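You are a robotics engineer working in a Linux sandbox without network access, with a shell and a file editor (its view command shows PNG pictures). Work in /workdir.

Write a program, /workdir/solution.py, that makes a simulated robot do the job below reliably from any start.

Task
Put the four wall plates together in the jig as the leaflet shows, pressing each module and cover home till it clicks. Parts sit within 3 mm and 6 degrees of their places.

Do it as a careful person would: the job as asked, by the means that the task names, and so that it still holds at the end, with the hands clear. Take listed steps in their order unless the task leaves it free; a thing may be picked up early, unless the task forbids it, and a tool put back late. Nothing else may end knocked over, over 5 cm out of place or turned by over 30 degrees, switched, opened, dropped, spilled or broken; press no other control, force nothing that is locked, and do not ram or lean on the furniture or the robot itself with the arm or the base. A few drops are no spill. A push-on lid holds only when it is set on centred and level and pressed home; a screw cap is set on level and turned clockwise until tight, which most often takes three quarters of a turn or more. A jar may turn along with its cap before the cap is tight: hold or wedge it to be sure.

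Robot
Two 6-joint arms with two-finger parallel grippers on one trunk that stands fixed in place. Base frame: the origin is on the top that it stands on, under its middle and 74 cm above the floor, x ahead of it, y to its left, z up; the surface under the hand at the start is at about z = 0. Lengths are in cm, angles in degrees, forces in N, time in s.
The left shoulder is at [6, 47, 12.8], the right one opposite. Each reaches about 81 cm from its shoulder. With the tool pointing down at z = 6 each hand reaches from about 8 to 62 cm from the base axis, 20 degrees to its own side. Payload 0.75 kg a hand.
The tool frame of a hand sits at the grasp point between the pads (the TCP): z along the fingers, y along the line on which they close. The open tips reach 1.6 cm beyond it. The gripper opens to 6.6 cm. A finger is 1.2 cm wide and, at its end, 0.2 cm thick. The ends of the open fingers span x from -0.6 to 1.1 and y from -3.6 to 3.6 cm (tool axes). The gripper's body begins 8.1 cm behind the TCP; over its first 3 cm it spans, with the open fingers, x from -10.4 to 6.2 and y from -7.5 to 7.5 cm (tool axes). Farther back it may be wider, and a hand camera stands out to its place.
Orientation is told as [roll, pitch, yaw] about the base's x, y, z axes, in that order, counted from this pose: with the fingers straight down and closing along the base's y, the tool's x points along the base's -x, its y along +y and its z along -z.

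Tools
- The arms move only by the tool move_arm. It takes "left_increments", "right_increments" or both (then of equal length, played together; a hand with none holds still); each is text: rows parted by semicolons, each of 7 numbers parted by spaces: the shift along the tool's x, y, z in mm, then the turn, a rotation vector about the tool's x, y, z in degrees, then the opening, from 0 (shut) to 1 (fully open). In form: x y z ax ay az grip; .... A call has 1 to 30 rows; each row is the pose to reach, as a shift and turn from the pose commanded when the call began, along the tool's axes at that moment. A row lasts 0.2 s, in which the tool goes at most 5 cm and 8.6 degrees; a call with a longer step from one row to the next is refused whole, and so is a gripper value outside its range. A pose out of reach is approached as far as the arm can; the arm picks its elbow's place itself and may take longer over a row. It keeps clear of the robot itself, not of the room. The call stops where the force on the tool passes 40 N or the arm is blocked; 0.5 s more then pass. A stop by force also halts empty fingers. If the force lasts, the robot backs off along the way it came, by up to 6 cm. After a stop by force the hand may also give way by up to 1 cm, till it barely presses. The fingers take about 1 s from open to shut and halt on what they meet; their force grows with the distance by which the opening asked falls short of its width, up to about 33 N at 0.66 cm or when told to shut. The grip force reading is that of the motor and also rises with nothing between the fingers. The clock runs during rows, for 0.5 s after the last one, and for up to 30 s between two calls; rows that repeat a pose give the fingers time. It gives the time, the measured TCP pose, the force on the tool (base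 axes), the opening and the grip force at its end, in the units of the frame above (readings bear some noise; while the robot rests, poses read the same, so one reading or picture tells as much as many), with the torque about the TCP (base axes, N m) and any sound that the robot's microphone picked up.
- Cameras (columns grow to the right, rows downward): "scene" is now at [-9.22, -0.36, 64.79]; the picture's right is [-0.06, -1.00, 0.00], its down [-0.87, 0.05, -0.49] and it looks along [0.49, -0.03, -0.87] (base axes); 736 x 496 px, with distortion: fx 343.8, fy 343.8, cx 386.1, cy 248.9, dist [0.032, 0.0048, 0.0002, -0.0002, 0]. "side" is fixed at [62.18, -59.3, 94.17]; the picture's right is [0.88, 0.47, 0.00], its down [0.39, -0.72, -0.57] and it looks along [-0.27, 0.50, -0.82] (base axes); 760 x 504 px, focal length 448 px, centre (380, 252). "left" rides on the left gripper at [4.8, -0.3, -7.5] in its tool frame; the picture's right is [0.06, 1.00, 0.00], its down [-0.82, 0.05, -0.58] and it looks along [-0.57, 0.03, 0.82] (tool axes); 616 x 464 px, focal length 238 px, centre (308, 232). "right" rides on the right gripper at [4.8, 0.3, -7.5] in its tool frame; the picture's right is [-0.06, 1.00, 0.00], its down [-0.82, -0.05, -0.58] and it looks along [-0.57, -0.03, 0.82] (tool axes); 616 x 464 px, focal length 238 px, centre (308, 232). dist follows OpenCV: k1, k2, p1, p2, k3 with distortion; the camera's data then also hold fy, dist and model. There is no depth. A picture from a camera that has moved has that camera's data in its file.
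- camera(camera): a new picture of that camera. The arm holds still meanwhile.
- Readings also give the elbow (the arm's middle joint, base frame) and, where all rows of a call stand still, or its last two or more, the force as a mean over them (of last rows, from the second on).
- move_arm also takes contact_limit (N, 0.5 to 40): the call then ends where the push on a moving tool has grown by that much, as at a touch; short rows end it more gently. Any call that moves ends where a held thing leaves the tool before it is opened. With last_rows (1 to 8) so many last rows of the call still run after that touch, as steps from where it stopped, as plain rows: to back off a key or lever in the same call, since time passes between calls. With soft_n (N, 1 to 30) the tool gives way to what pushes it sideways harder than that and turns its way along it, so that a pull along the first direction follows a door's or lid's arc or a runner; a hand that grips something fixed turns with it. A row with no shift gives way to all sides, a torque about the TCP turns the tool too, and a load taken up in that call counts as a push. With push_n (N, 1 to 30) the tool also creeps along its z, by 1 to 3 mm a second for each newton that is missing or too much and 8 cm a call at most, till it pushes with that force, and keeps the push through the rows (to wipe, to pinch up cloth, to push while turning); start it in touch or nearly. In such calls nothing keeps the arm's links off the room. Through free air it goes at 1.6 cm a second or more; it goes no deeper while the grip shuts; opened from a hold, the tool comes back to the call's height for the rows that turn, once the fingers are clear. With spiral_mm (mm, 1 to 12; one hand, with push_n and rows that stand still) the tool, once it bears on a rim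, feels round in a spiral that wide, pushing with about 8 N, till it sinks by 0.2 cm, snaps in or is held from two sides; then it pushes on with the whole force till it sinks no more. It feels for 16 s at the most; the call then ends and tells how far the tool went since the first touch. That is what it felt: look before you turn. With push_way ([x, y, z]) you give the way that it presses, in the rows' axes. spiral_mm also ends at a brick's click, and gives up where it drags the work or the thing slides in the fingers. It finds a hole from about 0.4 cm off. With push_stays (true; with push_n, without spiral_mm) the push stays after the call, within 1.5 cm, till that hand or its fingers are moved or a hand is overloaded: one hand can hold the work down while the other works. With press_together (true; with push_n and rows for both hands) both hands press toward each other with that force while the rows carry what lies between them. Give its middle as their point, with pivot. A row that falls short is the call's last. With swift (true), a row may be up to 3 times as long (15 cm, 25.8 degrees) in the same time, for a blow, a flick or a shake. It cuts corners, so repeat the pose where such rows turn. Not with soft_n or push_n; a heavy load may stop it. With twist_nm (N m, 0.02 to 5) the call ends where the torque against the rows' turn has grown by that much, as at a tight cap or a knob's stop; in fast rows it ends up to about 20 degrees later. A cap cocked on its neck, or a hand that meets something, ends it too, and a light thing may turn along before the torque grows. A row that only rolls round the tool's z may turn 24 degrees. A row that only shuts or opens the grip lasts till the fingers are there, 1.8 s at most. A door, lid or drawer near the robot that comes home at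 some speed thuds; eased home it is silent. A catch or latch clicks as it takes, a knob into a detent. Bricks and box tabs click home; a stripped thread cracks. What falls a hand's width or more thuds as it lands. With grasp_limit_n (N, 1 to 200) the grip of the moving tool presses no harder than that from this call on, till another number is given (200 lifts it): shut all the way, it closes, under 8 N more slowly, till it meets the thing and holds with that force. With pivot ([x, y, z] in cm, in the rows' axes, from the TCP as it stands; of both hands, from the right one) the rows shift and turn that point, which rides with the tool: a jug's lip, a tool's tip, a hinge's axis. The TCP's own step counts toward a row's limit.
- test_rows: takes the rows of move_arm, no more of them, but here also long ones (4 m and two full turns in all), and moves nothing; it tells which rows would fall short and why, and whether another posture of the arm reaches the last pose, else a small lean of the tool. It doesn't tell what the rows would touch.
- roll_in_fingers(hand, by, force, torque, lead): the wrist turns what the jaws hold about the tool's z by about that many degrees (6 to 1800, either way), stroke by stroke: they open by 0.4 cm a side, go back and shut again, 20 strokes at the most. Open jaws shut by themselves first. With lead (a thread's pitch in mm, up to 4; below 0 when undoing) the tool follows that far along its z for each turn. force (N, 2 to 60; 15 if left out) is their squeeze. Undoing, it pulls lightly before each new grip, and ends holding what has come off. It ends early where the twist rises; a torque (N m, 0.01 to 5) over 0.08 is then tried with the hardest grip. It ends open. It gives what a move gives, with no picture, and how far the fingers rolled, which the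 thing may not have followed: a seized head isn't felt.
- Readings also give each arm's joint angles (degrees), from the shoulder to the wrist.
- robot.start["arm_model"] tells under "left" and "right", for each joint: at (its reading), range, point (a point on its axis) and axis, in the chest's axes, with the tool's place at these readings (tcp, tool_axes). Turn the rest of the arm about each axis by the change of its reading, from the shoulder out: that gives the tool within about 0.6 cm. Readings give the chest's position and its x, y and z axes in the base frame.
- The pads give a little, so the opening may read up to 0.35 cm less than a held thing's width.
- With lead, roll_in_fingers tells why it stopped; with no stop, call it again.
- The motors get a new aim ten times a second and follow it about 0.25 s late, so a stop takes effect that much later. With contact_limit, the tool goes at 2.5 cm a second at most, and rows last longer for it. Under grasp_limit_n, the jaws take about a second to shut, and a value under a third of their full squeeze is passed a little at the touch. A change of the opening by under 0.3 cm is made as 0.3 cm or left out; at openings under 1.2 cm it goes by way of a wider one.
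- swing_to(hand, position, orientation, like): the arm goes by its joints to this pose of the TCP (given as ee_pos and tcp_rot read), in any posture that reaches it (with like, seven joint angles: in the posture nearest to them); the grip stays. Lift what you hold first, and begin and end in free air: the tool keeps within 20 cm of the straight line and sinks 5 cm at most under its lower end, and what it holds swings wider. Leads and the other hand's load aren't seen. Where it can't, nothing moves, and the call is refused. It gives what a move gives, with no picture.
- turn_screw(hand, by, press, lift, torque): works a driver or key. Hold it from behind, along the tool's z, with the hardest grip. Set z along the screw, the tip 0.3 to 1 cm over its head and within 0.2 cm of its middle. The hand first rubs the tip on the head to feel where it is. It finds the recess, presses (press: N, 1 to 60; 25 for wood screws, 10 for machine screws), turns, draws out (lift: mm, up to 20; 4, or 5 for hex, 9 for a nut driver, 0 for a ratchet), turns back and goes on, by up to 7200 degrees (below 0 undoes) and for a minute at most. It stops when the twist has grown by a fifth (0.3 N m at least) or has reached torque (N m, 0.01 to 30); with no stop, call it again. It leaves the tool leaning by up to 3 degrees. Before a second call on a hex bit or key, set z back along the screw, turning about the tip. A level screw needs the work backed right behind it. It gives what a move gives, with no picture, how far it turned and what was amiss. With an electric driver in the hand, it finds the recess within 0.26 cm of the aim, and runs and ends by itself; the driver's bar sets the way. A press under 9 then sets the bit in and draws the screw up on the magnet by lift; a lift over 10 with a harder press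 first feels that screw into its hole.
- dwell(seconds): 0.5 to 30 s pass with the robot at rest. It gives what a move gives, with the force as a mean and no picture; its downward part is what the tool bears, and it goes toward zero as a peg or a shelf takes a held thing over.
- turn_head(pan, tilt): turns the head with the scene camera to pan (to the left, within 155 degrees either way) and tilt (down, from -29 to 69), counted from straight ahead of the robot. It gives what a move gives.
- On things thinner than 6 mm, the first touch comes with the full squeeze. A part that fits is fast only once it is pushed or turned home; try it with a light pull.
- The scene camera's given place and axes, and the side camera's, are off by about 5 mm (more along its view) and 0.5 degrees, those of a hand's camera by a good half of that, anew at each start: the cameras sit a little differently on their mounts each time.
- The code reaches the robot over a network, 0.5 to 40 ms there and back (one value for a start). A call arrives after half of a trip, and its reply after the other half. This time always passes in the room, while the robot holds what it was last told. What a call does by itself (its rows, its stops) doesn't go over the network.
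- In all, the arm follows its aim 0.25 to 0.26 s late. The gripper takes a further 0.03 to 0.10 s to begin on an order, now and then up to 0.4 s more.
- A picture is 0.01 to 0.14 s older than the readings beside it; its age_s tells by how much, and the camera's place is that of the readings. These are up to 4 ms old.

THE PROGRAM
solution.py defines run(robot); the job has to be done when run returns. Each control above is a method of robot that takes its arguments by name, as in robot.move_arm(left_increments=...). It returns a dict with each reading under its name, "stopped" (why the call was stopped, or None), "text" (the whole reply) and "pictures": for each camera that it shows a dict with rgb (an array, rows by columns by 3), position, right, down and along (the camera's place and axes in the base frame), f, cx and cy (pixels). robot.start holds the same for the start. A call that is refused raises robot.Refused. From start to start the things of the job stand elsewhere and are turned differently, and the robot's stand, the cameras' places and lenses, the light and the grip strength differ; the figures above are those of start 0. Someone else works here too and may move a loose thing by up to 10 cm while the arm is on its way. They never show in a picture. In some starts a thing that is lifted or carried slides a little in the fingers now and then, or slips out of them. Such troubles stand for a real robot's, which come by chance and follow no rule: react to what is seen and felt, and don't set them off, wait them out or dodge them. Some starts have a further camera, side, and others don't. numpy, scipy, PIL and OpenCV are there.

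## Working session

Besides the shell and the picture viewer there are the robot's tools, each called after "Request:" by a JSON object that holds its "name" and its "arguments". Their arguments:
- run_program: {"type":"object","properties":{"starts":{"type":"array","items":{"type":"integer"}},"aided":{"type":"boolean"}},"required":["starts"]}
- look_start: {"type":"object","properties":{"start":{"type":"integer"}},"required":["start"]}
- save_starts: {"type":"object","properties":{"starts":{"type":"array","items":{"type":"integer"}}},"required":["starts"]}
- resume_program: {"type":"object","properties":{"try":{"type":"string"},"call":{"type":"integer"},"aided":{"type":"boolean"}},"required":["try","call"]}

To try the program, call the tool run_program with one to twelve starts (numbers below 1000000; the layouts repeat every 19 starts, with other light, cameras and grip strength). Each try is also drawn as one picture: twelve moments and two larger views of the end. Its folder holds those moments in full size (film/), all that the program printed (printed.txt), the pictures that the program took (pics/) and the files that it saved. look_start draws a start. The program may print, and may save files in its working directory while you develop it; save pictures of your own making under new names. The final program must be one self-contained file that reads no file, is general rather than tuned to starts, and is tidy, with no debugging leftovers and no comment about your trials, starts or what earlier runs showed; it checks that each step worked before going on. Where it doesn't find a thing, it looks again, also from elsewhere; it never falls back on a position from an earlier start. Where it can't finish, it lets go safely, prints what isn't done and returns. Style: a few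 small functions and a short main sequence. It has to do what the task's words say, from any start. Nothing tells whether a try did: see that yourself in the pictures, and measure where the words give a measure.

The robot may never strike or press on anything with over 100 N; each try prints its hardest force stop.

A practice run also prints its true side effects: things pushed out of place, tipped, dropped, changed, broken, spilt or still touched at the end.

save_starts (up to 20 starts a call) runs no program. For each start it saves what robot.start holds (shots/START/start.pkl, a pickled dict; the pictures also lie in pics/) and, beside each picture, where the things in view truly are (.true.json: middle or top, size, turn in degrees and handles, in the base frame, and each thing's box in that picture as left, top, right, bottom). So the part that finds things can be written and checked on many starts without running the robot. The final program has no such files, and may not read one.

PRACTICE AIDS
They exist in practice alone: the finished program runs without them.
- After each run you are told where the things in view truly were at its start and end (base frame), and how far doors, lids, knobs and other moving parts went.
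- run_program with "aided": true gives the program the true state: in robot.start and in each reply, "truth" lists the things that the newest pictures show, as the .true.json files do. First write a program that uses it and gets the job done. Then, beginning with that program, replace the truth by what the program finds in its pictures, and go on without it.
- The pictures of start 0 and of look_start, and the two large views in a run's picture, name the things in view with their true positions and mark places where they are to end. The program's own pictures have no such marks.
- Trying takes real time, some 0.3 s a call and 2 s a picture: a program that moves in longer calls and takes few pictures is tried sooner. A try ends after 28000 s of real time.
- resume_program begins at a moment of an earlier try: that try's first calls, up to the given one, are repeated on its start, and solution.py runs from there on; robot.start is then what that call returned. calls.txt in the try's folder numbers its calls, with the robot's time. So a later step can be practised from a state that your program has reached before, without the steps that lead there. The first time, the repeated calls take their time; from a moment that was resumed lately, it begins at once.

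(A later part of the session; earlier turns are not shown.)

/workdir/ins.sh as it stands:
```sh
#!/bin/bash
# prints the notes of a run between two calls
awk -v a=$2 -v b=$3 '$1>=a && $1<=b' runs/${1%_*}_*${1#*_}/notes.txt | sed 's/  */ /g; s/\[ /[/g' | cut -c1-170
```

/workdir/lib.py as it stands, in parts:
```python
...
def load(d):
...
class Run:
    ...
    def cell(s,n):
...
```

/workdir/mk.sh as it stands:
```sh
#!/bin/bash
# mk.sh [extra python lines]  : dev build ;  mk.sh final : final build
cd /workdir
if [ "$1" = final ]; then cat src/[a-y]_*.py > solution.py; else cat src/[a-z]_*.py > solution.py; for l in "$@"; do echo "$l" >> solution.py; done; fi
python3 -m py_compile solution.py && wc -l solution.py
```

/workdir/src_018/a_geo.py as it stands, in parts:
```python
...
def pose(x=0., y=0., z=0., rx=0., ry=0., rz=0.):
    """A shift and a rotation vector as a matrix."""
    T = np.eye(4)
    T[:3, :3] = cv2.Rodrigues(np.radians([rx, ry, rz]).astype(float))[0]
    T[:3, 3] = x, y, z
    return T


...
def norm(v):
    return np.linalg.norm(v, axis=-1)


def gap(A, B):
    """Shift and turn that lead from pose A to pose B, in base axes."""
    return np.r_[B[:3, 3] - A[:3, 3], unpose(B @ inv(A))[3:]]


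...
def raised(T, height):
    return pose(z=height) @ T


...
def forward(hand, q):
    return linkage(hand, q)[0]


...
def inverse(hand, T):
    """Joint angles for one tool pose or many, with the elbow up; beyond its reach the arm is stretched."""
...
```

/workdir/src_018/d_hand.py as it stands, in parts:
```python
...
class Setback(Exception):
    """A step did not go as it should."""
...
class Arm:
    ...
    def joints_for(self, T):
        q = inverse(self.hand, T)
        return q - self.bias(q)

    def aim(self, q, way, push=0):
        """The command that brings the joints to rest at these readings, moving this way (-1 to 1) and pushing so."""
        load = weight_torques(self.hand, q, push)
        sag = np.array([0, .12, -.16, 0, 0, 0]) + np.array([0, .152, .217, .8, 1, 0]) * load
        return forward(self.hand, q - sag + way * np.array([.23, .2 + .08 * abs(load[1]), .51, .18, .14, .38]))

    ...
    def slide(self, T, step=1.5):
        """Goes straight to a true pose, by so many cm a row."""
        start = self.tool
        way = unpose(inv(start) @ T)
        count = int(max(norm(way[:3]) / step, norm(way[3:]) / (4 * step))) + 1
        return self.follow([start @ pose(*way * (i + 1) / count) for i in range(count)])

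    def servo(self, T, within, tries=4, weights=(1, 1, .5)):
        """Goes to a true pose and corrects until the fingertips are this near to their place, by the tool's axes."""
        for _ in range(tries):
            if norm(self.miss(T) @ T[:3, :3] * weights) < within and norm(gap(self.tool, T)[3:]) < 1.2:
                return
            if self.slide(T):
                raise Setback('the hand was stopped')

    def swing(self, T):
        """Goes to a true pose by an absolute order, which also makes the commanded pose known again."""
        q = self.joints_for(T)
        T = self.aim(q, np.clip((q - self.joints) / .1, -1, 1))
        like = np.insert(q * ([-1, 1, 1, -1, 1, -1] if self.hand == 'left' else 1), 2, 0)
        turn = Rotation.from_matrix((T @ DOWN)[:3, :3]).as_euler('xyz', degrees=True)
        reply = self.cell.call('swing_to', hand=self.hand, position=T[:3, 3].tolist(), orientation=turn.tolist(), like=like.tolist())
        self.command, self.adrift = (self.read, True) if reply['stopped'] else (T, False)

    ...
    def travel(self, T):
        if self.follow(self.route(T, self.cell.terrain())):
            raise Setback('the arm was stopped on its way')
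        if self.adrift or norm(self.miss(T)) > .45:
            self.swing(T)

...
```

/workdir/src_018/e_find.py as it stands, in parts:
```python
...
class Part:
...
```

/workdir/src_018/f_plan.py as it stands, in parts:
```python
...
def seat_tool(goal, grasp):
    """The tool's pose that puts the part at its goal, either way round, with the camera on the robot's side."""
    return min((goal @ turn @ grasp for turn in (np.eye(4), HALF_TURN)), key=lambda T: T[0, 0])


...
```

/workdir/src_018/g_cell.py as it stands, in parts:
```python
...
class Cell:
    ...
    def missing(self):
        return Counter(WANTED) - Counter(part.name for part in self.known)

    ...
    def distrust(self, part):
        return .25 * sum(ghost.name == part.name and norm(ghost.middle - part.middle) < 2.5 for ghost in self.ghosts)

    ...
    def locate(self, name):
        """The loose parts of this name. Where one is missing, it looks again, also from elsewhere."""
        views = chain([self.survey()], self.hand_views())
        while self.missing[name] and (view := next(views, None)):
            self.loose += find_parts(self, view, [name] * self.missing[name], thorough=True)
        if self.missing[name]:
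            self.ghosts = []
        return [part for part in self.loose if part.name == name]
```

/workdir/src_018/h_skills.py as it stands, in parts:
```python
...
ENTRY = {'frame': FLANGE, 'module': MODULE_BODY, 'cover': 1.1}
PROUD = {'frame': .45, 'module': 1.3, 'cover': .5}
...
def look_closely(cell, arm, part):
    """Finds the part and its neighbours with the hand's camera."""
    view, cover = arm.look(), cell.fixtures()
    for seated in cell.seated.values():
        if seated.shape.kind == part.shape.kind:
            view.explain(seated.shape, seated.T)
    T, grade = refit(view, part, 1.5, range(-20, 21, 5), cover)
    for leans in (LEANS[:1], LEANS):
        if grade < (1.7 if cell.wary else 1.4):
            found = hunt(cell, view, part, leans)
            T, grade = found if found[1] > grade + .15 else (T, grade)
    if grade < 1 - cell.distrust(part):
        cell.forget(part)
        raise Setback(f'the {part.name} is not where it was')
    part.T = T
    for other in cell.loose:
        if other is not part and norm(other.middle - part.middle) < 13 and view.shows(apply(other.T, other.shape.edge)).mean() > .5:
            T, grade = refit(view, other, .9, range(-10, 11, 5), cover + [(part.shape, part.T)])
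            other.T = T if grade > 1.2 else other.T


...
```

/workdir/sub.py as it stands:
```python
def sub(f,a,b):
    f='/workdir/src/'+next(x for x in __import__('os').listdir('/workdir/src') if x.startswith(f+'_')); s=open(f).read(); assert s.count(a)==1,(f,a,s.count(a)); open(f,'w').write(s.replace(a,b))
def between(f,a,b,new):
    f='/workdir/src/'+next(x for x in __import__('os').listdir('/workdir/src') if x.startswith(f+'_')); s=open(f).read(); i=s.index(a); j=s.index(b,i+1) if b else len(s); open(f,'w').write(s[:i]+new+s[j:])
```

```bash
cd /workdir && cat src/z_dev.py; cat ends.py; cat ev.sh
```

```text
# ================================================================ DEV ONLY
import pickle, time, traceback, base64, zlib
np.set_printoptions(precision=2, suppress=True, linewidth=200)
LOG, NOTES, CHECK = [], [], {}
STATE = None
LIMIT = 99
class Rec:
    def __init__(s, robot): s.robot, s.start, s.Refused = robot, robot.start, robot.Refused
    def __getattr__(s, name):
        def call(**kw):
            try: r = getattr(s.robot, name)(**kw)
            except s.robot.Refused as e:
                LOG.append((name, kw, {'refused': str(e)})); note('REFUSED', name, str(e)[:200]); raise
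            LOG.append((name, kw, slim(r)))
            if r.get('stopped'): note('STOPPED', name, r['stopped'])
            if name == 'camera': r['pictures'][kw['camera']]['n'] = len(LOG)
            for line in r['text'].split('\n'):
                if any(w in line.lower() for w in ('sound', 'click', 'thud', 'heard', 'short')) and name != 'test_rows': note('TEXT', line[:200])
            return r
        return call
def slim(r):
    r = dict(r)
    if r.get('pictures'): r['pictures'] = {c: {k: v for k, v in P.items() if k != 'rgb'} for c, P in r['pictures'].items()}
    return r
def note(*a, **data):
    NOTES.append((len(LOG), ' '.join(str(x) for x in a), data))
def traced(name, describe=None, owner=None):
    space = globals() if owner is None else None
    f = globals()[name] if owner is None else getattr(owner, name)
    def g(*a, **k):
        t = time.process_time()
        try: r = f(*a, **k)
        except Setback as e: note('SETBACK in', name, e); raise
        except Exception as e: note('ERROR in', name, traceback.format_exc()); raise
        if describe: describe(r, *a, **k)
        return r
    if owner is None: globals()[name] = g
    else: setattr(owner, name, g)
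def state_of(cell):
    return dict(jig=cell.jig, loose=[(p.name, p.T) for p in cell.loose], seated={k: p.T for k, p in cell.seated.items()},
                arms={h: (a.offsets, a.mount, a.command, a.grip) for h, a in cell.arms.items()}, hues={h: a.hue for h, a in cell.arms.items()},
                reading={k: v for k, v in cell.reading.items() if k not in ('pictures', 'truth')})
def restore(cell, S):
    cell.jig = S['jig']; cell.loose = [Part(n, T) for n, T in S['loose']]; cell.seated = {k: Part(k[0], T) for k, T in S['seated'].items()}
    for h, v in S['arms'].items(): a = cell.arms[h]; a.offsets, a.mount, a.command, a.grip = v; a.hue = S['hues'][h]
def _fit(r, view, shape, *a, **k):
    if 'n' in view.picture and (view.picture['f'] < 260 or 0):
        NOTES.append((len(LOG), 'fit', dict(n=view.picture['n'], cam=view.T, name=next((n for n, s in SHAPES.items() if s is shape), None) or SLOT[0], T=r[0], grade=r[1])))
traced('best_fit', _fit)
traced('choose_plan', lambda r, cell, part, *a: note('plan', part.name, part.middle, r[0].arm.hand, 'cost %.1f' % r[0].cost, 'w', r[0].hold.width, 'open %.1f' % r[0].opening, 'tilt %.0f' % np.degrees(np.arccos(min(1, -r[0].tool[2, 2]))), 'final' if r[1] is None else unpose(r[1]), r[2:]))
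traced('look_at_held', lambda r, arm, *a: note('held', arm.held.name, 'top %.2f' % arm.held.top, 'grade %.2f' % arm.held.grade, 'w', arm.width, 'grasp', unpose(inv(final_grasp(arm.held.shape)) @ (arm.grasp if arm.grasp[0, 0] < 0 else HALF_TURN @ arm.grasp))))
traced('find_seat', lambda r, cell, view, slot, *a: note('seat', slot, gap(goal_of(cell.jig, *slot), r)))
traced('slide', lambda r, arm, T, *a, **k: note('  slide', arm.hand, 'to', apply(T, TIP), 'miss', arm.miss(T), 'F', arm.cell.reading[arm.hand + '_wrist_force'], target=T, tool=arm.tool), Arm)
traced('follow', lambda r, arm, P, push=0: push and note('  push', push, 'miss', arm.miss(P[-1]), 'F', arm.cell.reading[arm.hand + '_wrist_force']), Arm)
traced('travel', lambda r, arm, T, *a, **k: note('  travel', arm.hand, 'to', apply(T, TIP), 'miss', arm.miss(T)), Arm)
traced('swing', lambda r, arm, T, *a, **k: note('  swing', arm.hand, 'to', apply(T, TIP), 'miss', arm.miss(T)), Arm)
traced('set_width', lambda r, arm, w, **k: note('  width', '%.1f' % w, '->', arm.width), Arm)
traced('survey', lambda r, cell, *a, **k: note('survey', len(cell.loose), 'loose', len(cell.seated), 'seated', 't', cell.reading['t'], state=state_of(cell)), Cell)
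traced('calibrate', lambda r, cell, s: note('calibrated', len(s), unpose(cell.jig), *[a.offsets for a in cell.arms.values()]), Cell)
for _n in ('surround', 'tip_over', 'finish', 'take', 'set_down', 'insert', 'press', 'look_closely', 'approach', 'free_hand'): traced(_n, lambda r, *a, _n=_n, **k: note('done', _n, r if isinstance(r, bool) else ''))
traced('look_into', lambda r, *a: note('look_into', bool(r)))
SAID, SLOT = [], []
traced('hunt', lambda r, cell, view, part, leans: note('hunt', len(leans), unpose(r[0]), 'grade %.2f' % r[1]))
def print(*a): note('PRINT', *a); SAID.append(' '.join(map(str, a)))
_fill = fill
class Enough(Exception): pass
def fill(cell, slot):
    if slot in cell.seated: return
    CHECK[len(LOG)] = state_of(cell); note('=====', slot); SLOT[:] = [(slot[1], 3 if SHAPES[slot[0]].kind == 'cover' else slot[2])]
    if len(cell.seated) >= LIMIT: raise Enough()
    try: return _fill(cell, slot)
    finally: dump(cell)
def dump(cell):
    pickle.dump((slim(cell.robot.start), LOG), open('log.pkl', 'wb')); pickle.dump((NOTES, CHECK), open('notes.pkl', 'wb'))
    open('notes.txt', 'w').write(''.join(f'{n} {t}\n' for n, t, d in NOTES if t != 'fit'))
_run, _init = run, Cell.__init__
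CELLS = []
def _new(cell, robot):
    _init(cell, robot); CELLS.append(cell)
    if STATE:
        S = pickle.loads(zlib.decompress(base64.b64decode(STATE))); cell.reading.update(S['reading']); restore(cell, S); cell.prepare = lambda: None
Cell.__init__ = _new
def run(robot):
    t = time.time(); rec = Rec(robot)
    if STATE: rec.start = {**pickle.loads(zlib.decompress(base64.b64decode(STATE)))['reading'], **robot.start}
    try: _run(rec)
    except Enough: pass
    except Exception: note('EXCEPTION', traceback.format_exc()); SAID.append(traceback.format_exc()[-150:])
    finally:
        dump(CELLS[0]); __import__('builtins').print(len(SAID), 'prints;', '; '.join(SAID)[-260:], '| seated', len(CELLS[0].seated), 'calls', len(LOG), 'sim %.0f' % CELLS[0].reading['t'], 'real %.0f' % (time.time() - t), 'cpu %.0f' % time.process_time())

FAULTS = False
import random
F = {}
_fill2, _press, _picks, _look = fill, press, picks_of, look_at_held
def fill(cell, slot):
    if FAULTS and not F:
        S = steps(); rnd = random.Random(str(cell.robot.start['left_ee_pos']))
        F.update(nopress={rnd.choice(S[4:16]), rnd.choice(S[16:])}, lost={rnd.choice(S[4:16]), rnd.choice(S[16:])}, blind={rnd.choice(S)}, abort={rnd.choice(S)}, phantom={rnd.choice(S[8:16]), rnd.choice(S[1:4] + S[16:])})
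    F['slot'] = slot if F else None
    if not FAULTS: F.clear()
    return _fill2(cell, slot)
def due(k):
    if F and F['slot'] in F[k]: F[k].remove(F['slot']); note('FAULT', k); return True
def press(cell, arm, part, goal):
    if due('lost'): cell.loose.pop(); raise Setback('fault test: lost')
    if not due('nopress'): return _press(cell, arm, part, goal)
def look_at_held(arm, cover=()):
    global CLEAR
    if len(cover) and due('blind'): CLEAR = 9
    try: return _look(arm, cover)
    finally: CLEAR = .5
_seat = find_seat
def find_seat(*a):
    r = _seat(*a)
    if due('abort'): raise Setback('fault test: abort')
    return r
_survey = Cell.survey
def _survey2(cell):
    v = _survey(cell)
    if due('phantom'):
        P = [p for p in cell.loose if p.name == F['slot'][0]]
        if P: cell.loose.remove(P[0])
    return v
Cell.survey = _survey2

START_WARY = False
_deliver = deliver
def deliver(cell, slot):
    global START_WARY
    if START_WARY: START_WARY = False; raise Setback('fault test: wary')
    return _deliver(cell, slot)
import sys,glob,cv2,numpy as np
ims=[]
for d in sorted(glob.glob('/workdir/runs/%s_*'%sys.argv[1])):
    f=sorted(glob.glob(d+'/film/*'))[-1]; im=cv2.imread(f); cv2.putText(im,d[-6:],(5,390),0,.7,(0,0,255),2); ims.append(im)
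while len(ims)%3: ims.append(0*ims[0])
cv2.imwrite('/workdir/tmp/e.png',np.vstack([np.hstack(ims[i:i+3]) for i in range(0,len(ims),3)]))
#!/bin/bash
for r in runs/$1_*; do echo -n "${r: -4}: "; grep "PRINT Trying\|STOPPED\|REFUSED\|ERROR\|FAULT" $r/notes.txt | grep -v "fault test\|FAULT abort\|FAULT blind" | sed 's/PRINT Trying again: //; s/STOPPED move_arm stopped in.*/STOP/; s/is not where it was/gone/; s/no hand can take the/nohand/; s/the //g; s/FAULT /F:/' | cut -c1-60 | tr '\n' '|' | cut -c1-700; echo; done
```

```bash
cd /workdir && cat sub.py && cat /tmp/in1.py && python3 /tmp/in1.py 018 2>&1 | tail -20
```

```text
def sub(f,a,b):
    f='/workdir/src/'+next(x for x in __import__('os').listdir('/workdir/src') if x.startswith(f+'_')); s=open(f).read(); assert s.count(a)==1,(f,a,s.count(a)); open(f,'w').write(s.replace(a,b))
def between(f,a,b,new):
    f='/workdir/src/'+next(x for x in __import__('os').listdir('/workdir/src') if x.startswith(f+'_')); s=open(f).read(); i=s.index(a); j=s.index(b,i+1) if b else len(s); open(f,'w').write(s[:i]+new+s[j:])
import sys; sys.path.insert(0,'/workdir')
from lib import *
out=[]
for d in sorted(sum([glob.glob('runs/%s_*'%k) for k in sys.argv[1:]],[])):
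    notes,_=pickle.load(open(d+'/notes.pkl','rb')); S=[]; fault=False
    for n,t,x in notes:
        if t.startswith('====='): slot=eval(t[6:]); fault=False
        if t.startswith('FAULT'): fault=True
        if t.startswith('done take'): S=[]
        if t.startswith('seat'): S.append('seat')
        if t.startswith('  slide') and S: S.append(x)
        if (t.startswith('done insert') or 'SETBACK in insert' in t) and not fault:
            k=[i for i,s in enumerate(S) if s=='seat']
            if len(k)<2: continue
            sl=[s for s in S[k[1]:(k[2] if len(k)>2 else None)] if s!='seat']
            z=[s['target'][2,3] for s in sl]; j=int(np.argmin(z)); m=lambda x:(apply(x['target'],TIP)-apply(x['tool'],TIP))
            pre=sl[j-1] if j else [s for s in S[:k[1]] if s!='seat'][-1:] 
            out.append((d[5:],n,SHAPES[slot[0]].kind,len(k)-1,j,m(sl[j-1]) if j else None,m(sl[j])))
for kind in('frame','module','cover'):
    O=[o for o in out if o[2]==kind]; print(kind,len(O),'descents',np.bincount([o[3] for o in O]),'servo',np.bincount([o[4] for o in O]),'pre',np.percentile([norm(o[5][:2]) for o in O if o[4]],[50,90,99]))
for o in out:
    if o[3]>1: print(*o)
frame 39 descents [ 0 37  2] servo [13  7  7 12] pre [0.06 0.12 0.19]
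module 118 descents [  0 117   1] servo [33 21 28 36] pre [0.06 0.13 0.21]
cover 37 descents [ 0 35  2] servo [12  8  9  8] pre [0.07 0.16 0.2 ]
018_start5700 165 frame 2 3 [0.15 0.15 0.17] [-0.06 -0.   -0.43]
018_start5703 876 cover 2 3 [-0.08  0.16  0.03] [-0.21  0.24 -0.87]
018_start5707 740 module 2 3 [-0.07 -0.01  0.06] [ 0.01 -0.14 -1.71]
018_start5708 164 frame 2 1 [-0.01  0.06  0.13] [-0.24 -0.08 -0.74]
018_start5711 897 cover 2 1 [ 0.03 -0.07 -0.07] [ 0.04  0.07 -0.86]
```

```bash
cd /workdir && for r in 5710 5715; do grep -n "gone\|not where\|hunt\|FAULT" runs/018_start$r/notes.txt | cut -c1-170; echo; done; cat /tmp/l1.py
```

```text
503:419 FAULT lost
638:522 FAULT phantom
803:659 FAULT blind
807:661 FAULT nopress
960:790 FAULT abort
999:821 FAULT lost
1073:882 FAULT nopress
1134:925 FAULT phantom
1163:958 hunt 1 [  44.08  -18.42    1.25  137.28 -114.6    -1.91] grade 0.66
1164:958 hunt 17 [  44.39  -18.7     2.33  128.45 -105.94   -1.2 ] grade 0.69
1165:958 SETBACK in look_closely the pink is not where it was
1166:958 SETBACK in approach the pink is not where it was
1167:958 PRINT Trying again: the pink is not where it was.
1206:993 hunt 1 [ 19.92 -24.35   0.24  -8.9    2.94 163.47] grade 0.54
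1207:993 hunt 17 [ 20.26 -24.47   0.35  -7.37   5.39 163.59] grade 0.65
1208:993 SETBACK in look_closely the pink is not where it was
1209:993 SETBACK in approach the pink is not where it was
1210:993 PRINT Trying again: the pink is not where it was.
1221:1003 hunt 1 [ 22.18 -24.92   0.54  -9.57   0.59 163.52] grade 1.61
1222:1003 hunt 17 [ 22.18 -24.92   0.54  -9.62   0.77 163.5 ] grade 1.61

282:255 hunt 1 [ 44.81  11.56   4.   173.63 -46.57  -0.12] grade -0.80
283:255 hunt 17 [ 46.4   12.7    2.88 100.45 -39.35 -56.97] grade -0.75
284:255 SETBACK in look_closely the dimmer is not where it was
285:255 SETBACK in approach the dimmer is not where it was
286:255 PRINT Trying again: the dimmer is not where it was.
543:462 hunt 1 [ 11.16   4.63   0.96 -36.18  76.23  42.91] grade 1.76
585:495 FAULT nopress
644:541 FAULT abort
663:556 hunt 1 [ 40.52 -11.84   0.05  -0.93  -0.55  14.61] grade 1.66
664:556 hunt 17 [ 40.52 -11.83   0.04  -0.89  -0.57  14.6 ] grade 1.66
701:582 FAULT phantom
749:628 FAULT lost
814:680 FAULT blind
1080:898 FAULT phantom
1115:926 FAULT lost
1205:996 FAULT nopress

import sys; sys.path.insert(0,'/workdir')
from lib import *
import lib,re
h0=hunt; H=[]
def hunt2(*a):
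    t=time.time(); r=h0(*a); H.append('%.2f(%.0fs)'%(r[1],time.time()-t)); return r
lib.hunt=hunt2
r0=refit; G=[]
def refit2(*a):
    r=r0(*a); G.append(r[1]); return r
lib.refit=refit2
out=[]
for r in sys.argv[2:]:
    R=(recal(Run(r)) if r<"010" else Run(r)); fresh=False
    for i,(n,t,d) in enumerate(R.notes):
        if t.startswith('survey'): fresh=True
        if t.startswith('plan'): name=t.split()[1]
        if fresh and (t.startswith('done look_closely') or 'SETBACK in look_closely' in t):
            fresh=False; c=R.cell(n); arm=c.arms[R.hand(n)]; f=R.fits(n)[0]
            part=min([p for p in c.loose if p.name==name],key=lambda p:norm(p.middle-apply(arm.tool,TIP))); c.loose=[part]; H.clear(); G.clear()
            tr=R.log[n-1][2]['truth']
            try: look_closely(c,arm,part)
            except Setback as e: print(r,n,e,G,H); continue
            T=[x for x in tr if truename(x)==name and norm(np.array(x['centre'])-part.middle)<2.5]
            dz=part.middle[2]-T[0]['centre'][2] if T else np.nan
            out.append((part.shape.kind,G[0],dz))
            if H or abs(dz)>.25: print(r,n,name,'%.2f'%G[0],H,'dz %.2f'%dz,'tilt %.0f'%np.degrees(np.arccos(part.T[2,2])),T[0]['tilt'] if T else None)
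for k in('frame','module','cover'):
    A=np.array([o[1:] for o in out if o[0]==k]); print(k,np.percentile(A[:,0],[0,10,50]),np.nanmean(A[:,1]),np.nanstd(A[:,1]))
```

```bash
cd /workdir && sed -n 268,296p runs/018_start5715/notes.txt | cut -c1-200; echo; sed -n 1130,1230p runs/018_start5710/notes.txt | grep -v "swing\|slide" | cut -c1-200; cat show.py
```

```text
239   width 0.0 -> 4.08
240   slide right to [40.35  2.73  4.8 ] miss [-0.09 -0.09 -0.05] F [1.7, 2.1, -6.0]
241 held dimmer top 5.78 grade 1.45 w 4.08 grasp [  1.86   0.     0.31  -0.05 -66.    -0.04]
241 done take 
244   travel right to [43.   10.56  5.09] miss [-0.11  0.1   0.17]
245 held dimmer top 6.30 grade 1.69 w 4.08 grasp [  2.01   0.     0.28  -0.13 -66.08  -0.09]
246   slide right to [43.   10.56  2.59] miss [-0.14  0.03 -0.2 ] F [-1.3, -1.8, 5.0]
247   slide right to [43.   10.56  2.59] miss [-0.15  0.   -0.2 ] F [-6.2, -8.1, 4.2]
248   width 5.4 -> 5.38
249   slide right to [43.17 10.65  6.22] miss [ 0.05 -0.08  0.2 ] F [0.0, 0.3, -6.0]
249 done set_down 
250 plan dimmer [43.   10.76  2.  ] left cost 0.0 w 4.18 open 5.4 tilt 0 final ()
252   travel right to [ 25.65 -48.    30.4 ] miss [-0.04 -0.06 -0.03]
254   travel left to [43.   10.76  6.5 ] miss [-0.03 -0.05  0.11]
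255 hunt 1 [ 44.81  11.56   4.   173.63 -46.57  -0.12] grade -0.80
255 hunt 17 [ 46.4   12.7    2.88 100.45 -39.35 -56.97] grade -0.75
255 SETBACK in look_closely the dimmer is not where it was
255 SETBACK in approach the dimmer is not where it was
255 PRINT Trying again: the dimmer is not where it was.
256   width 7.6 -> 6.58
257   slide left to [43.05 10.72 10.41] miss [ 0.02 -0.02  0.04] F [0.4, 0.5, -4.7]
257 done free_hand 
257 done free_hand 
258   travel left to [31.97  2.48  7.88] miss [ 0.03  0.12 -0.03]
259 look_into False
260   travel left to [25.65 48.   30.4 ] miss [ 0.07  0.13 -0.08]
261 survey 15 loose 5 seated t 430.0
262 plan dimmer [43.8  4.7  2. ] left cost 0.5 w 4.18 open 5.4 tilt 0 final ()
264   travel left to [43.8  4.7  6.5] miss [0.21 0.14 0.12]

923 done finish 
923 ===== ('pink', 3, 0)
924   travel right to [ 25.65 -48.    30.4 ] miss [ 0.09 -0.11 -0.05]
925 survey 1 loose 19 seated t 1436.7
925 FAULT phantom
926   travel left to [21.65 12.   16.4 ] miss [ 0.01 -0.05 -0.27]
928   travel left to [27.65 38.   16.4 ] miss [0.   0.23 0.05]
931   travel left to [42.33 14.12 16.4 ] miss [-0.05 -0.06  0.08]
934   travel left to [25.65 48.   30.4 ] miss [ 0.07  0.16 -0.14]
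935   travel right to [ 21.65 -12.    16.4 ] miss [ 0.05 -0.08 -0.05]
937   travel right to [ 27.65 -38.    16.4 ] miss [0.08 0.03 0.1 ]
939 plan pink [ 26.08 -47.55   1.8 ] right cost 1.5 w 6 open 6.6 tilt 40 [ 43.   -16.63   0.     0.     0.   105.  ] ()
940   travel right to [ 25.96 -47.49   5.24] miss [ 0.04  0.07 -0.06]
941 done look_closely 
942 plan pink [ 25.99 -47.93   1.41] right cost -0.4 w 6 open 6.6 tilt 30 [ 43.   -16.63   0.     0.     0.   105.  ] ()
942 done approach 
945 done surround 
946   width 0.0 -> 5.92
948 held pink top 5.74 grade 1.17 w 5.92 grasp [  -0.61    0.01    2.13 -173.54    0.09  -47.77]
948 done take 
950   travel right to [ 42.92 -16.29   7.76] miss [0.16 0.23 0.24]
951 held pink top 12.86 grade 1.31 w 5.92 grasp [  -0.72    0.01    2.42 -170.72   -0.07  -56.95]
952   travel right to [ 43.02 -16.66   7.6 ] miss [-0.15  0.05 -0.12]
954   width 7.2 -> 6.6
955 done set_down 
956 plan pink [ 43.   -16.63   0.6 ] right cost 0.0 w 6 open 6.6 tilt 0 final ()
957   travel right to [ 43.   -16.63   3.7 ] miss [-0.01  0.02  0.02]
958 hunt 1 [  44.08  -18.42    1.25  137.28 -114.6    -1.91] grade 0.66
958 hunt 17 [  44.39  -18.7     2.33  128.45 -105.94   -1.2 ] grade 0.69
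958 SETBACK in look_closely the pink is not where it was
958 SETBACK in approach the pink is not where it was
958 PRINT Trying again: the pink is not where it was.
958 done free_hand 
959   width 7.6 -> 6.6
960 done free_hand 
962   travel right to [ 29.42 -14.38   7.25] miss [-0.01  0.    0.02]
963 look_into False
964   travel right to [ 25.65 -48.    30.4 ] miss [ 0.38  0.03 -0.03]
965 survey 1 loose 19 seated t 1547.4
966 plan pink [ 45.16 -20.18   0.9 ] right cost 0.6 w 6 open 6.6 tilt 30 [ 43.   -16.63   0.     0.     0.   105.  ] ()
967   travel right to [ 45.26 -20.16   4.31] miss [ 0.06  0.07 -0.12]
968 done look_closely 
969 plan pink [ 44.42 -20.34   0.56] right cost 1.1 w 6 open 6.6 tilt 30 [ 18.   -26.63   0.     0.     0.   180.  ] ()
970   travel right to [ 43.89 -17.39   3.74] miss [ 0.17 -0.07  0.01]
971 done look_closely 
972 plan pink [ 44.42 -20.37   0.51] right cost -0.2 w 6 open 6.6 tilt 40 [ 13.   -24.13   0.     0.     0.   180.  ] ()
974   travel right to [ 44.44 -20.37   3.67] miss [-0.01  0.13  0.07]
975 done look_closely 
976 plan pink [ 44.41 -20.33   0.55] right cost -7.3 w 6 open 6.6 tilt 30 [ 18.   -26.63   0.     0.     0.   180.  ] ()
977   travel right to [ 43.65 -16.2    3.73] miss [-0.11 -0.17  0.13]
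977 done approach 
980 done surround 
981   width 0.0 -> 5.92
983 held pink top 4.79 grade 1.51 w 5.92 grasp [ -5.01   0.02   2.1  173.04  -0.81  48.55]
983 done take 
985   travel right to [ 19.28 -26.67  11.87] miss [ 0.13 -0.03 -0.25]
986 held pink top 12.82 grade 1.63 w 5.92 grasp [ -5.61   0.02   2.23 173.56  -0.09  46.62]
987   travel right to [ 19.55 -24.57  12.4 ] miss [ 0.11  0.14 -0.13]
989   width 7.2 -> 6.6
990 done set_down 
991 plan pink [ 18.   -24.13   0.6 ] right cost 0.0 w 6 open 6.6 tilt 0 final ()
992   travel right to [ 18.   -24.13   3.7 ] miss [-0.02  0.27  0.04]
993 hunt 1 [ 19.92 -24.35   0.24  -8.9    2.94 163.47] grade 0.54
993 hunt 17 [ 20.26 -24.47   0.35  -7.37   5.39 163.59] grade 0.65
993 SETBACK in look_closely the pink is not where it was
993 SETBACK in approach the pink is not where it was
993 PRINT Trying again: the pink is not where it was.
993 done free_hand 
994   width 7.6 -> 6.6
995 done free_hand 
997   travel right to [ 29.42 -14.38   7.25] miss [ 0.   -0.06 -0.05]
998 look_into False
999   travel right to [ 25.65 -48.    30.4 ] miss [-0.08  0.02  0.  ]
1000 survey 1 loose 19 seated t 1634.3
1001 plan pink [ 23.17 -24.84   1.1 ] right cost 0.0 w 6 open 6.6 tilt 6 final ()
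1002   travel right to [ 23.19 -24.89   4.75] miss [0.06 0.13 0.25]
1003 hunt 1 [ 22.18 -24.92   0.54  -9.57   0.59 163.52] grade 1.61
1003 hunt 17 [ 22.18 -24.92   0.54  -9.62   0.77 163.5 ] grade 1.61
1003 done look_closely 
1004 plan pink [ 22.1  -24.9    1.17] right cost -1.0 w 6 open 6.6 tilt 6 final ()
1004 done approach 
1007 done surround 
1008   width 0.0 -> 5.92
import sys; sys.path.insert(0,'/workdir')
from lib import *
R=Run(sys.argv[1]); ns=[int(a) for a in sys.argv[2].split(',')]; kw=eval('dict(%s)'%(sys.argv[3] if len(sys.argv)>3 else '')); R.show(ns,**kw)
```

```bash
cd /workdir && python3 - <<'E'
from sub import *
sub('d',"np.array([.23, .2 + .08 * abs(load[1]), .51, .18, .14, .38])","np.array([.3, .19 + .08 * abs(load[1]), .47, .14, .14, .38])")
between('d',"    def servo(self","    def swing(self",'''    def servo(self, T, within, tries=4, weights=(1, 1, .5)):
        """Goes to a true pose and corrects until the fingertips are this near to their place, by the tool's axes.
        Where a sideways miss lasts, it aims beyond the place."""
        for attempt in range(tries):
            miss = self.miss(T)
            if norm(miss @ T[:3, :3] * weights) < within and norm(gap(self.tool, T)[3:]) < 1.2:
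                return
            lead = .6 * np.clip(miss[:2], -.25, .25) * (attempt > 1)
            if self.slide(pose(*lead) @ T):
                raise Setback('the hand was stopped')

''')
sub('g',"""        while self.missing[name] and (view := next(views, None)):
            self.loose +=""","""        while self.missing[name] and (view := next(views, None)):
            self.wary = True
            self.loose +=""")
E
sed -n '/^def insert/,/^def deliver/p' src/h_skills.py; ./ins.sh 018_5703 860 935 | cut -c1-190 | head -90
```

```text
def insert(cell, arm, slot):
    """Lowers the held part into its place. Returns that place as it was seen."""
    part, kind = arm.held, arm.held.shape.kind
    arm.travel(raised(seat_tool(goal_of(cell.jig, *slot), arm.grasp), ENTRY[kind] + 2))
    for attempt in range(7):
        goal = find_seat(cell, look_at_held(arm), slot, part)
        tool = seat_tool(goal, arm.grasp)
        arm.servo(raised(tool, ENTRY[kind] + .35), .09 if attempt else .2, 3)
        if attempt:
            arm.slide(raised(tool, .05), .4)
            look_at_held(arm, cell.fixtures())
            if part.top - Part(part.name, goal).top < PROUD[kind]:
                return goal
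            arm.slide(raised(tool, ENTRY[kind] + 1))
    raise Setback(f'the {part.name} did not go in')


def deliver(cell, slot):
860 slide left to [43.03 5. 3.57] miss [-0.15 0.07 0.08] F [-0.1, 0.0, -5.4]
861 held white top 4.55 grade 1.82 w 5.91 grasp [0.12 -0. 0.07 0.2 -0.33 0.12]
861 done take 
862 travel left to [29.91 16.56 5.77] miss [-0.19 0.12 0.19]
863 held white top 6.63 grade 1.74 w 5.91 grasp [0.11 -0. 0.09 0.26 -0.35 0.14]
863 seat ('white', 0, 0) [0.08 -0.03 -0.01 0.04 0.02 0.13]
864 slide left to [30.01 16.53 4.1 ] miss [-0.07 0.08 0.02] F [1.4, -1.2, 2.7]
865 held white top 5.13 grade 1.80 w 5.91 grasp [0.1 0. 0.09 0.42 -0.23 0.14]
865 seat ('white', 0, 0) [0.04 -0.04 -0.01 -0.04 -0.05 -0.03]
866 slide left to [29.97 16.52 4.1 ] miss [-0.09 0.07 0.02] F [4.6, -7.9, -2.5]
867 slide left to [29.97 16.52 4.1 ] miss [-0.06 0.1 0.02] F [4.6, -6.6, -2.4]
868 slide left to [29.97 16.52 4.1 ] miss [-0.08 0.16 0.03] F [3.1, -6.4, -1.5]
869 slide left to [29.97 16.52 2.7 ] miss [-0.21 0.24 -0.87] F [-3.3, 2.8, 18.2]
870 held white top 4.66 grade 1.79 w 5.91 grasp [0.11 0. 0.09 0.49 -0.58 0.13]
871 slide left to [29.97 16.52 4.75] miss [-0.11 0.11 0.13] F [-0.6, -0.4, -6.1]
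872 held white top 5.68 grade 1.79 w 5.91 grasp [0.11 0.01 0.09 0.53 -0.6 0.12]
872 seat ('white', 0, 0) [0.08 -0.04 -0.01 0. 0.02 0.44]
873 slide left to [30.01 16.52 4.1 ] miss [-0.13 0.03 0.21] F [-0.6, 1.0, 3.0]
874 slide left to [30.01 16.52 4.1 ] miss [-0.05 0. 0.11] F [6.0, -7.3, -2.0]
875 slide left to [30.01 16.52 2.7 ] miss [0.02 0.06 0.03] F [0.7, -0.9, 8.5]
876 held white top 3.71 grade 1.78 w 5.91 grasp [0.1 0.01 0.07 0.62 -0.61 0.06]
876 done insert 
877 width 7.2 -> 6.59
877 FAULT nopress
878 slide left to [30.1 16.53 6.74] miss [-0.08 0.09 -0.06] F [-0.1, -0.3, -5.5]
878 SETBACK in finish the white did not click
878 PRINT Trying again: the white did not click.
879 width 7.6 -> 6.59
880 slide left to [30.2 16.43 10.83] miss [-0.11 0.08 -0.04] F [-0.5, 0.2, -4.7]
880 done free_hand 
880 done free_hand 
881 travel left to [30.03 16.57 7.25] miss [-0.08 0.09 0.02]
882 look_into True
883 slide left to [30.04 16.47 5.7 ] miss [-0.19 0.01 0.1 ] F [2.2, -1.5, 3.5]
884 width 5.0 -> 5.0
885 slide left to [30.04 16.47 4.7 ] miss [-0.15 0.13 0.08] F [0.3, -1.8, 3.0]
886 slide left to [30.04 16.47 4.7 ] miss [-0.21 0.05 -0.02] F [6.4, -7.4, -0.7]
887 slide left to [30.04 16.47 4.7 ] miss [-0.03 0.11 0.06] F [6.4, -7.8, -0.9]
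888 push 8 miss [0.02 -0.13 -0.11] F [-0.8, 0.6, 14.6]
889 TEXT heard: snap
889 push 22 miss [0.01 -0.17 0.02] F [2.7, -2.5, 22.9]
889 done press 
890 slide left to [30.04 16.47 6.75] miss [-0.11 -0.06 0.1 ] F [0.0, 0.7, -5.7]
890 done finish 
890 ===== ('green', 1, 0)
891 travel left to [25.65 48. 30.4 ] miss [-0. 0.2 0.04]
892 survey 3 loose 17 seated t 1391.5
892 FAULT phantom
893 plan green [19.13 -17.94 0.8 ] right cost 0.4 w 6 open 6.6 tilt 22 [43. 3.82 0. -0. -0. -90. ] ()
896 travel right to [19.12 -17.93 4.08] miss [0.06 -0.06 -0.01]
897 done look_closely 
898 plan green [17.95 -18.11 0.53] right cost -0.6 w 6 open 6.6 tilt 20 [43. 3.82 0. -0. -0. -90. ] ()
898 done approach 
899 slide right to [17.96 -18.1 1.96] miss [-0.05 0.18 -0.11] F [5.0, 6.1, -2.4]
900 slide right to [17.96 -18.1 1.96] miss [0.03 0.19 0.06] F [0.3, -0.9, 2.4]
901 slide right to [17.96 -18.1 1.96] miss [-0.03 -0.03 -0.06] F [-0.6, -0.4, -3.8]
902 slide right to [17.96 -18.11 0.18] miss [0.1 0.16 -0.02] F [1.6, 0.6, 7.7]
902 done surround 
903 width 0.0 -> 5.91
904 slide right to [17.85 -18.28 3.7 ] miss [0.09 0.05 -0.03] F [0.6, -0.6, -5.7]
905 held green top 4.65 grade 1.67 w 5.91 grasp [0.42 0.01 -0.06 -0.11 -20.27 -0.05]
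905 done take 
907 travel right to [42.99 3.97 2.79] miss [0.05 -0.11 0.08]
908 held green top 3.34 grade 1.70 w 5.91 grasp [0.43 0. -0.41 -0.19 -20.81 0.03]
909 travel right to [42.99 3.98 3.14] miss [0.14 -0.04 0.21]
910 slide right to [42.99 3.98 0.64] miss [0.05 -0.14 -0.06] F [2.2, 4.2, 5.8]
911 slide right to [42.99 3.98 0.64] miss [-0. -0.12 -0.01] F [7.2, 9.9, -2.4]
912 width 7.2 -> 6.59
913 slide right to [43. 4.08 4.17] miss [-0.01 -0.01 0.09] F [0.7, 0.5, -4.9]
913 done set_down 
914 plan green [43. 3.82 0.6 ] left cost 0.6 w 6 open 6.6 tilt 0 final ()
916 travel right to [25.65 -48. 30.4 ] miss [-0.02 -0.18 -0.15]
918 travel left to [43. 3.82 3.7 ] miss [-0.21 -0.18 0.06]
919 done look_closely 
920 plan green [42.93 3.85 0.55] left cost -0.5 w 6 open 6.6 tilt 0 final ()
920 done approach 
921 slide left to [42.92 3.84 1.99] miss [-0.18 -0.05 -0.01] F [12.1, -13.8, 0.0]
922 slide left to [42.92 3.84 1.99] miss [-0.15 -0.07 0.01] F [8.0, -8.1, -1.9]
923 slide left to [42.92 3.84 1.99] miss [-0.08 -0.12 -0.05] F [-1.9, 3.4, -2.5]
924 slide left to [42.92 3.84 1.99] miss [-0.1 -0.09 -0.08] F [0.9, -1.4, -3.5]
925 slide left to [42.92 3.84 1.99] miss [-0.09 -0.09 -0.08] F [0.6, -0.2, -2.7]
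926 slide left to [42.93 3.84 0.2 ] miss [-0.17 0.06 0.04] F [2.6, -1.6, 2.4]
926 done surround 
927 width 0.0 -> 5.91
928 slide left to [43.09 3.8 3.61] miss [-0.16 0.09 0.09] F [-0.3, 1.2, -5.0]
929 held green top 4.54 grade 1.75 w 5.91 grasp [0.05 -0. 0.06 0.05 -0.05 0.01]
929 done take 
930 travel left to [30.03 8.07 5.79] miss [-0.27 -0.09 0.14]
931 held green top 6.66 grade 1.80 w 5.91 grasp [0.06 -0. 0.06 -0.03 0.03 -0.05]
931 seat ('green', 1, 0) [0.08 0.03 -0.03 0.02 0.14 -0.38]
```

```bash
cd /workdir && python3 - <<'E'
from sub import *
between('d',"    def servo(self","    def swing(self",'''    def servo(self, T, within, tries=4, weights=(1, 1, .5)):
        """Goes to a true pose and corrects until the fingertips are this near to their place, by the tool's axes.
        A joint that stopped short is next aimed beyond its place."""
        goal, lack = inverse(self.hand, T), np.zeros(6)
        for _ in range(tries):
            if norm(self.miss(T) @ T[:3, :3] * weights) < within and norm(gap(self.tool, T)[3:]) < 1.2:
                return
            before, lack = lack, np.clip(self.joints_for(T) - self.joints, -.25, .25)
            lead = .8 * np.clip(lack, np.minimum(before, 0), np.maximum(before, 0))
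            if self.slide(forward(self.hand, goal + lead)):
                raise Setback('the hand was stopped')

''')
sub('h',"""            if part.top - Part(part.name, goal).top < PROUD[kind]:
                return goal
            arm.slide(raised(tool, ENTRY[kind] + 1))
""","""            if part.top - Part(part.name, goal).top < PROUD[kind]:
                return goal
            if norm(gap(grasp, arm.grasp)[3:]) > 14:
                raise Setback(f'the {part.name} turned in the fingers')
            arm.slide(raised(tool, ENTRY[kind] + 1))
""")
sub('h',"    part, kind = arm.held, arm.held.shape.kind\n    arm.travel(raised(seat_tool(goal_of","    part, kind, grasp = arm.held, arm.held.shape.kind, arm.grasp\n    arm.travel(raised(seat_tool(goal_of")
sub('h',"if grade < 1 - cell.distrust(part):","if grade < 1.2 - cell.distrust(part):")
E
grep -h "hunt" runs/01[0-38]_*/notes.txt | awk '{print $NF}' | sort -n | tr '\n' ' '; ./ins.sh 018_5703 931 985 | cut -c1-190 | grep -v slide | head -60
```

```text
-0.91 -0.82 -0.80 -0.75 -0.74 -0.70 -0.69 -0.54 -0.46 -0.46 -0.46 -0.39 -0.39 -0.38 -0.37 -0.34 -0.33 -0.27 -0.25 -0.22 -0.22 -0.22 -0.14 -0.13 -0.13 -0.13 -0.10 -0.09 -0.08 -0.07 -0.07 -0.06 -0.06 -0.01 0.04 0.06 0.10 0.11 0.15 0.18 0.21 0.25 0.27 0.30 0.38 0.39 0.42 0.54 0.59 0.60 0.60 0.61 0.61 0.65 0.66 0.66 0.66 0.69 0.69 0.69 0.73 0.73 0.73 0.73 0.73 0.73 0.76 0.76 0.76 0.76 0.77 0.77 0.77 0.78 0.78 0.78 0.79 0.79 0.79 0.79 0.80 0.81 0.81 0.82 0.82 0.87 0.88 0.90 0.90 0.90 0.90 0.97 0.97 0.97 0.97 0.98 0.98 0.98 1.00 1.00 1.00 1.03 1.04 1.05 1.06 1.08 1.09 1.10 1.12 1.15 1.15 1.15 1.15 1.15 1.15 1.15 1.17 1.17 1.17 1.18 1.18 1.19 1.19 1.19 1.20 1.20 1.21 1.21 1.21 1.21 1.21 1.21 1.23 1.23 1.24 1.24 1.25 1.25 1.25 1.26 1.26 1.26 1.26 1.26 1.26 1.26 1.26 1.27 1.27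 1.28 1.28 1.29 1.30 1.30 1.30 1.31 1.31 1.32 1.32 1.33 1.33 1.33 1.33 1.33 1.33 1.34 1.34 1.34 1.34 1.34 1.34 1.34 1.35 1.35 1.36 1.36 1.36 1.36 1.36 1.36 1.36 1.36 1.36 1.36 1.37 1.37 1.37 1.38 1.38 1.39 1.39 1.39 1.39 1.39 1.39 1.40 1.40 1.40 1.40 1.40 1.40 1.40 1.41 1.43 1.44 1.44 1.45 1.46 1.46 1.46 1.46 1.46 1.47 1.48 1.48 1.48 1.49 1.49 1.49 1.49 1.49 1.49 1.50 1.50 1.51 1.52 1.53 1.53 1.53 1.53 1.53 1.53 1.54 1.54 1.55 1.55 1.56 1.56 1.57 1.57 1.57 1.58 1.58 1.58 1.59 1.59 1.60 1.60 1.61 1.61 1.61 1.61 1.61 1.61 1.62 1.62 1.63 1.64 1.64 1.64 1.64 1.65 1.65 1.65 1.66 1.66 1.67 1.68 1.68 1.68 1.68 1.68 1.69 1.69 1.70 1.70 1.70 1.70 1.70 1.70 1.70 1.71 1.71 1.72 1.72 1.72 1.72 1.72 1.72 1.72 1.73 1.73 1.73 1.74 1.74 1.74 1.74 1.74 1.74 1.76 1.76 1.76 1.76 1.77 1.77 1.77 1.78 1.78 1.78 1.78 1.78 1.78 1.78 1.79 1.79 1.80 1.80 1.80 1.81 1.81 1.81 1.81 1.81 1.81 1.81 1.82 1.82 1.82 1.83 1.83 1.84 1.84 1.84 1.84 1.84 1.84 1.85 1.86 1.87 1.87 1.89 1.89 1.89 1.89 1.90 1.90 931 held green top 6.66 grade 1.80 w 5.91 grasp [0.06 -0. 0.06 -0.03 0.03 -0.05]
931 seat ('green', 1, 0) [0.08 0.03 -0.03 0.02 0.14 -0.38]
933 held green top 5.02 grade 1.72 w 5.91 grasp [0.04 -0. 0.05 0. 0.14 -0.02]
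933 seat ('green', 1, 0) [0.1 0.04 -0.13 0.01 0.03 -0.29]
938 held green top 4.80 grade 1.74 w 5.91 grasp [0.14 0. 0.05 0.11 -6.33 -0.04]
940 held green top 6.14 grade 1.71 w 5.91 grasp [0.14 -0. 0.06 0.12 -6.4 0.02]
940 seat ('green', 1, 0) [0.13 -0.05 -0.12 -0.02 0.08 -0.54]
945 held green top 5.82 grade 1.63 w 5.91 grasp [0.31 -0. 0.09 0.16 -14.9 -0.12]
947 held green top 6.44 grade 1.64 w 5.91 grasp [0.31 -0. 0.09 0.19 -15. -0.08]
947 seat ('green', 1, 0) [-0.01 -0.09 -0.02 -0.01 0.14 -0.17]
952 held green top 5.86 grade 1.63 w 5.91 grasp [0.5 -0. 0.17 0.19 -25.1 -0.07]
954 held green top 7.05 grade 1.59 w 5.91 grasp [0.55 -0. 0.2 0.29 -28.27 0.05]
954 seat ('green', 1, 0) [-0. -0.1 -0.02 -0. 0.11 -0.16]
959 held green top 5.92 grade 1.62 w 5.91 grasp [0.67 0. 0.34 0.26 -37.92 -0.17]
961 held green top 6.82 grade 1.64 w 5.91 grasp [0.67 0. 0.35 0.27 -38.03 -0.17]
961 seat ('green', 1, 0) [0.02 -0.13 -0. -0.01 0.07 -0.15]
966 held green top 5.82 grade 1.47 w 5.91 grasp [0.86 -0. 0.48 0.48 -47.61 -0.08]
968 held green top 6.78 grade 1.47 w 5.91 grasp [0.88 0.01 0.48 0.4 -47.74 -0.05]
968 seat ('green', 1, 0) [0.03 -0.11 -0.01 -0.02 -0.01 -0.21]
973 held green top 4.75 grade 1.54 w 5.91 grasp [1.14 0.01 0.46 0.3 -55.08 -0.03]
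974 SETBACK in insert the green did not go in
974 PRINT Trying again: the green did not go in.
978 swing left to [45.55 11.27 5.24] miss [-0.17 -0.04 0.06]
978 travel left to [45.55 11.27 5.24] miss [-0.17 -0.04 0.06]
979 held green top 9.22 grade 1.52 w 5.91 grasp [0.84 0.01 0.62 0.41 -54.71 -0.05]
980 travel left to [45.67 11.15 4.94] miss [0.02 0.07 0.03]
982 width 7.2 -> 6.59
983 done set_down 
983 done free_hand 
983 done free_hand 
984 travel left to [30.07 8.07 7.25] miss [-0. -0.01 0.06]
985 look_into False
```

```bash
cd /workdir && ./mk.sh && python3 -m pyflakes solution.py 2>/dev/null | head
```

```text
1748 solution.py
```

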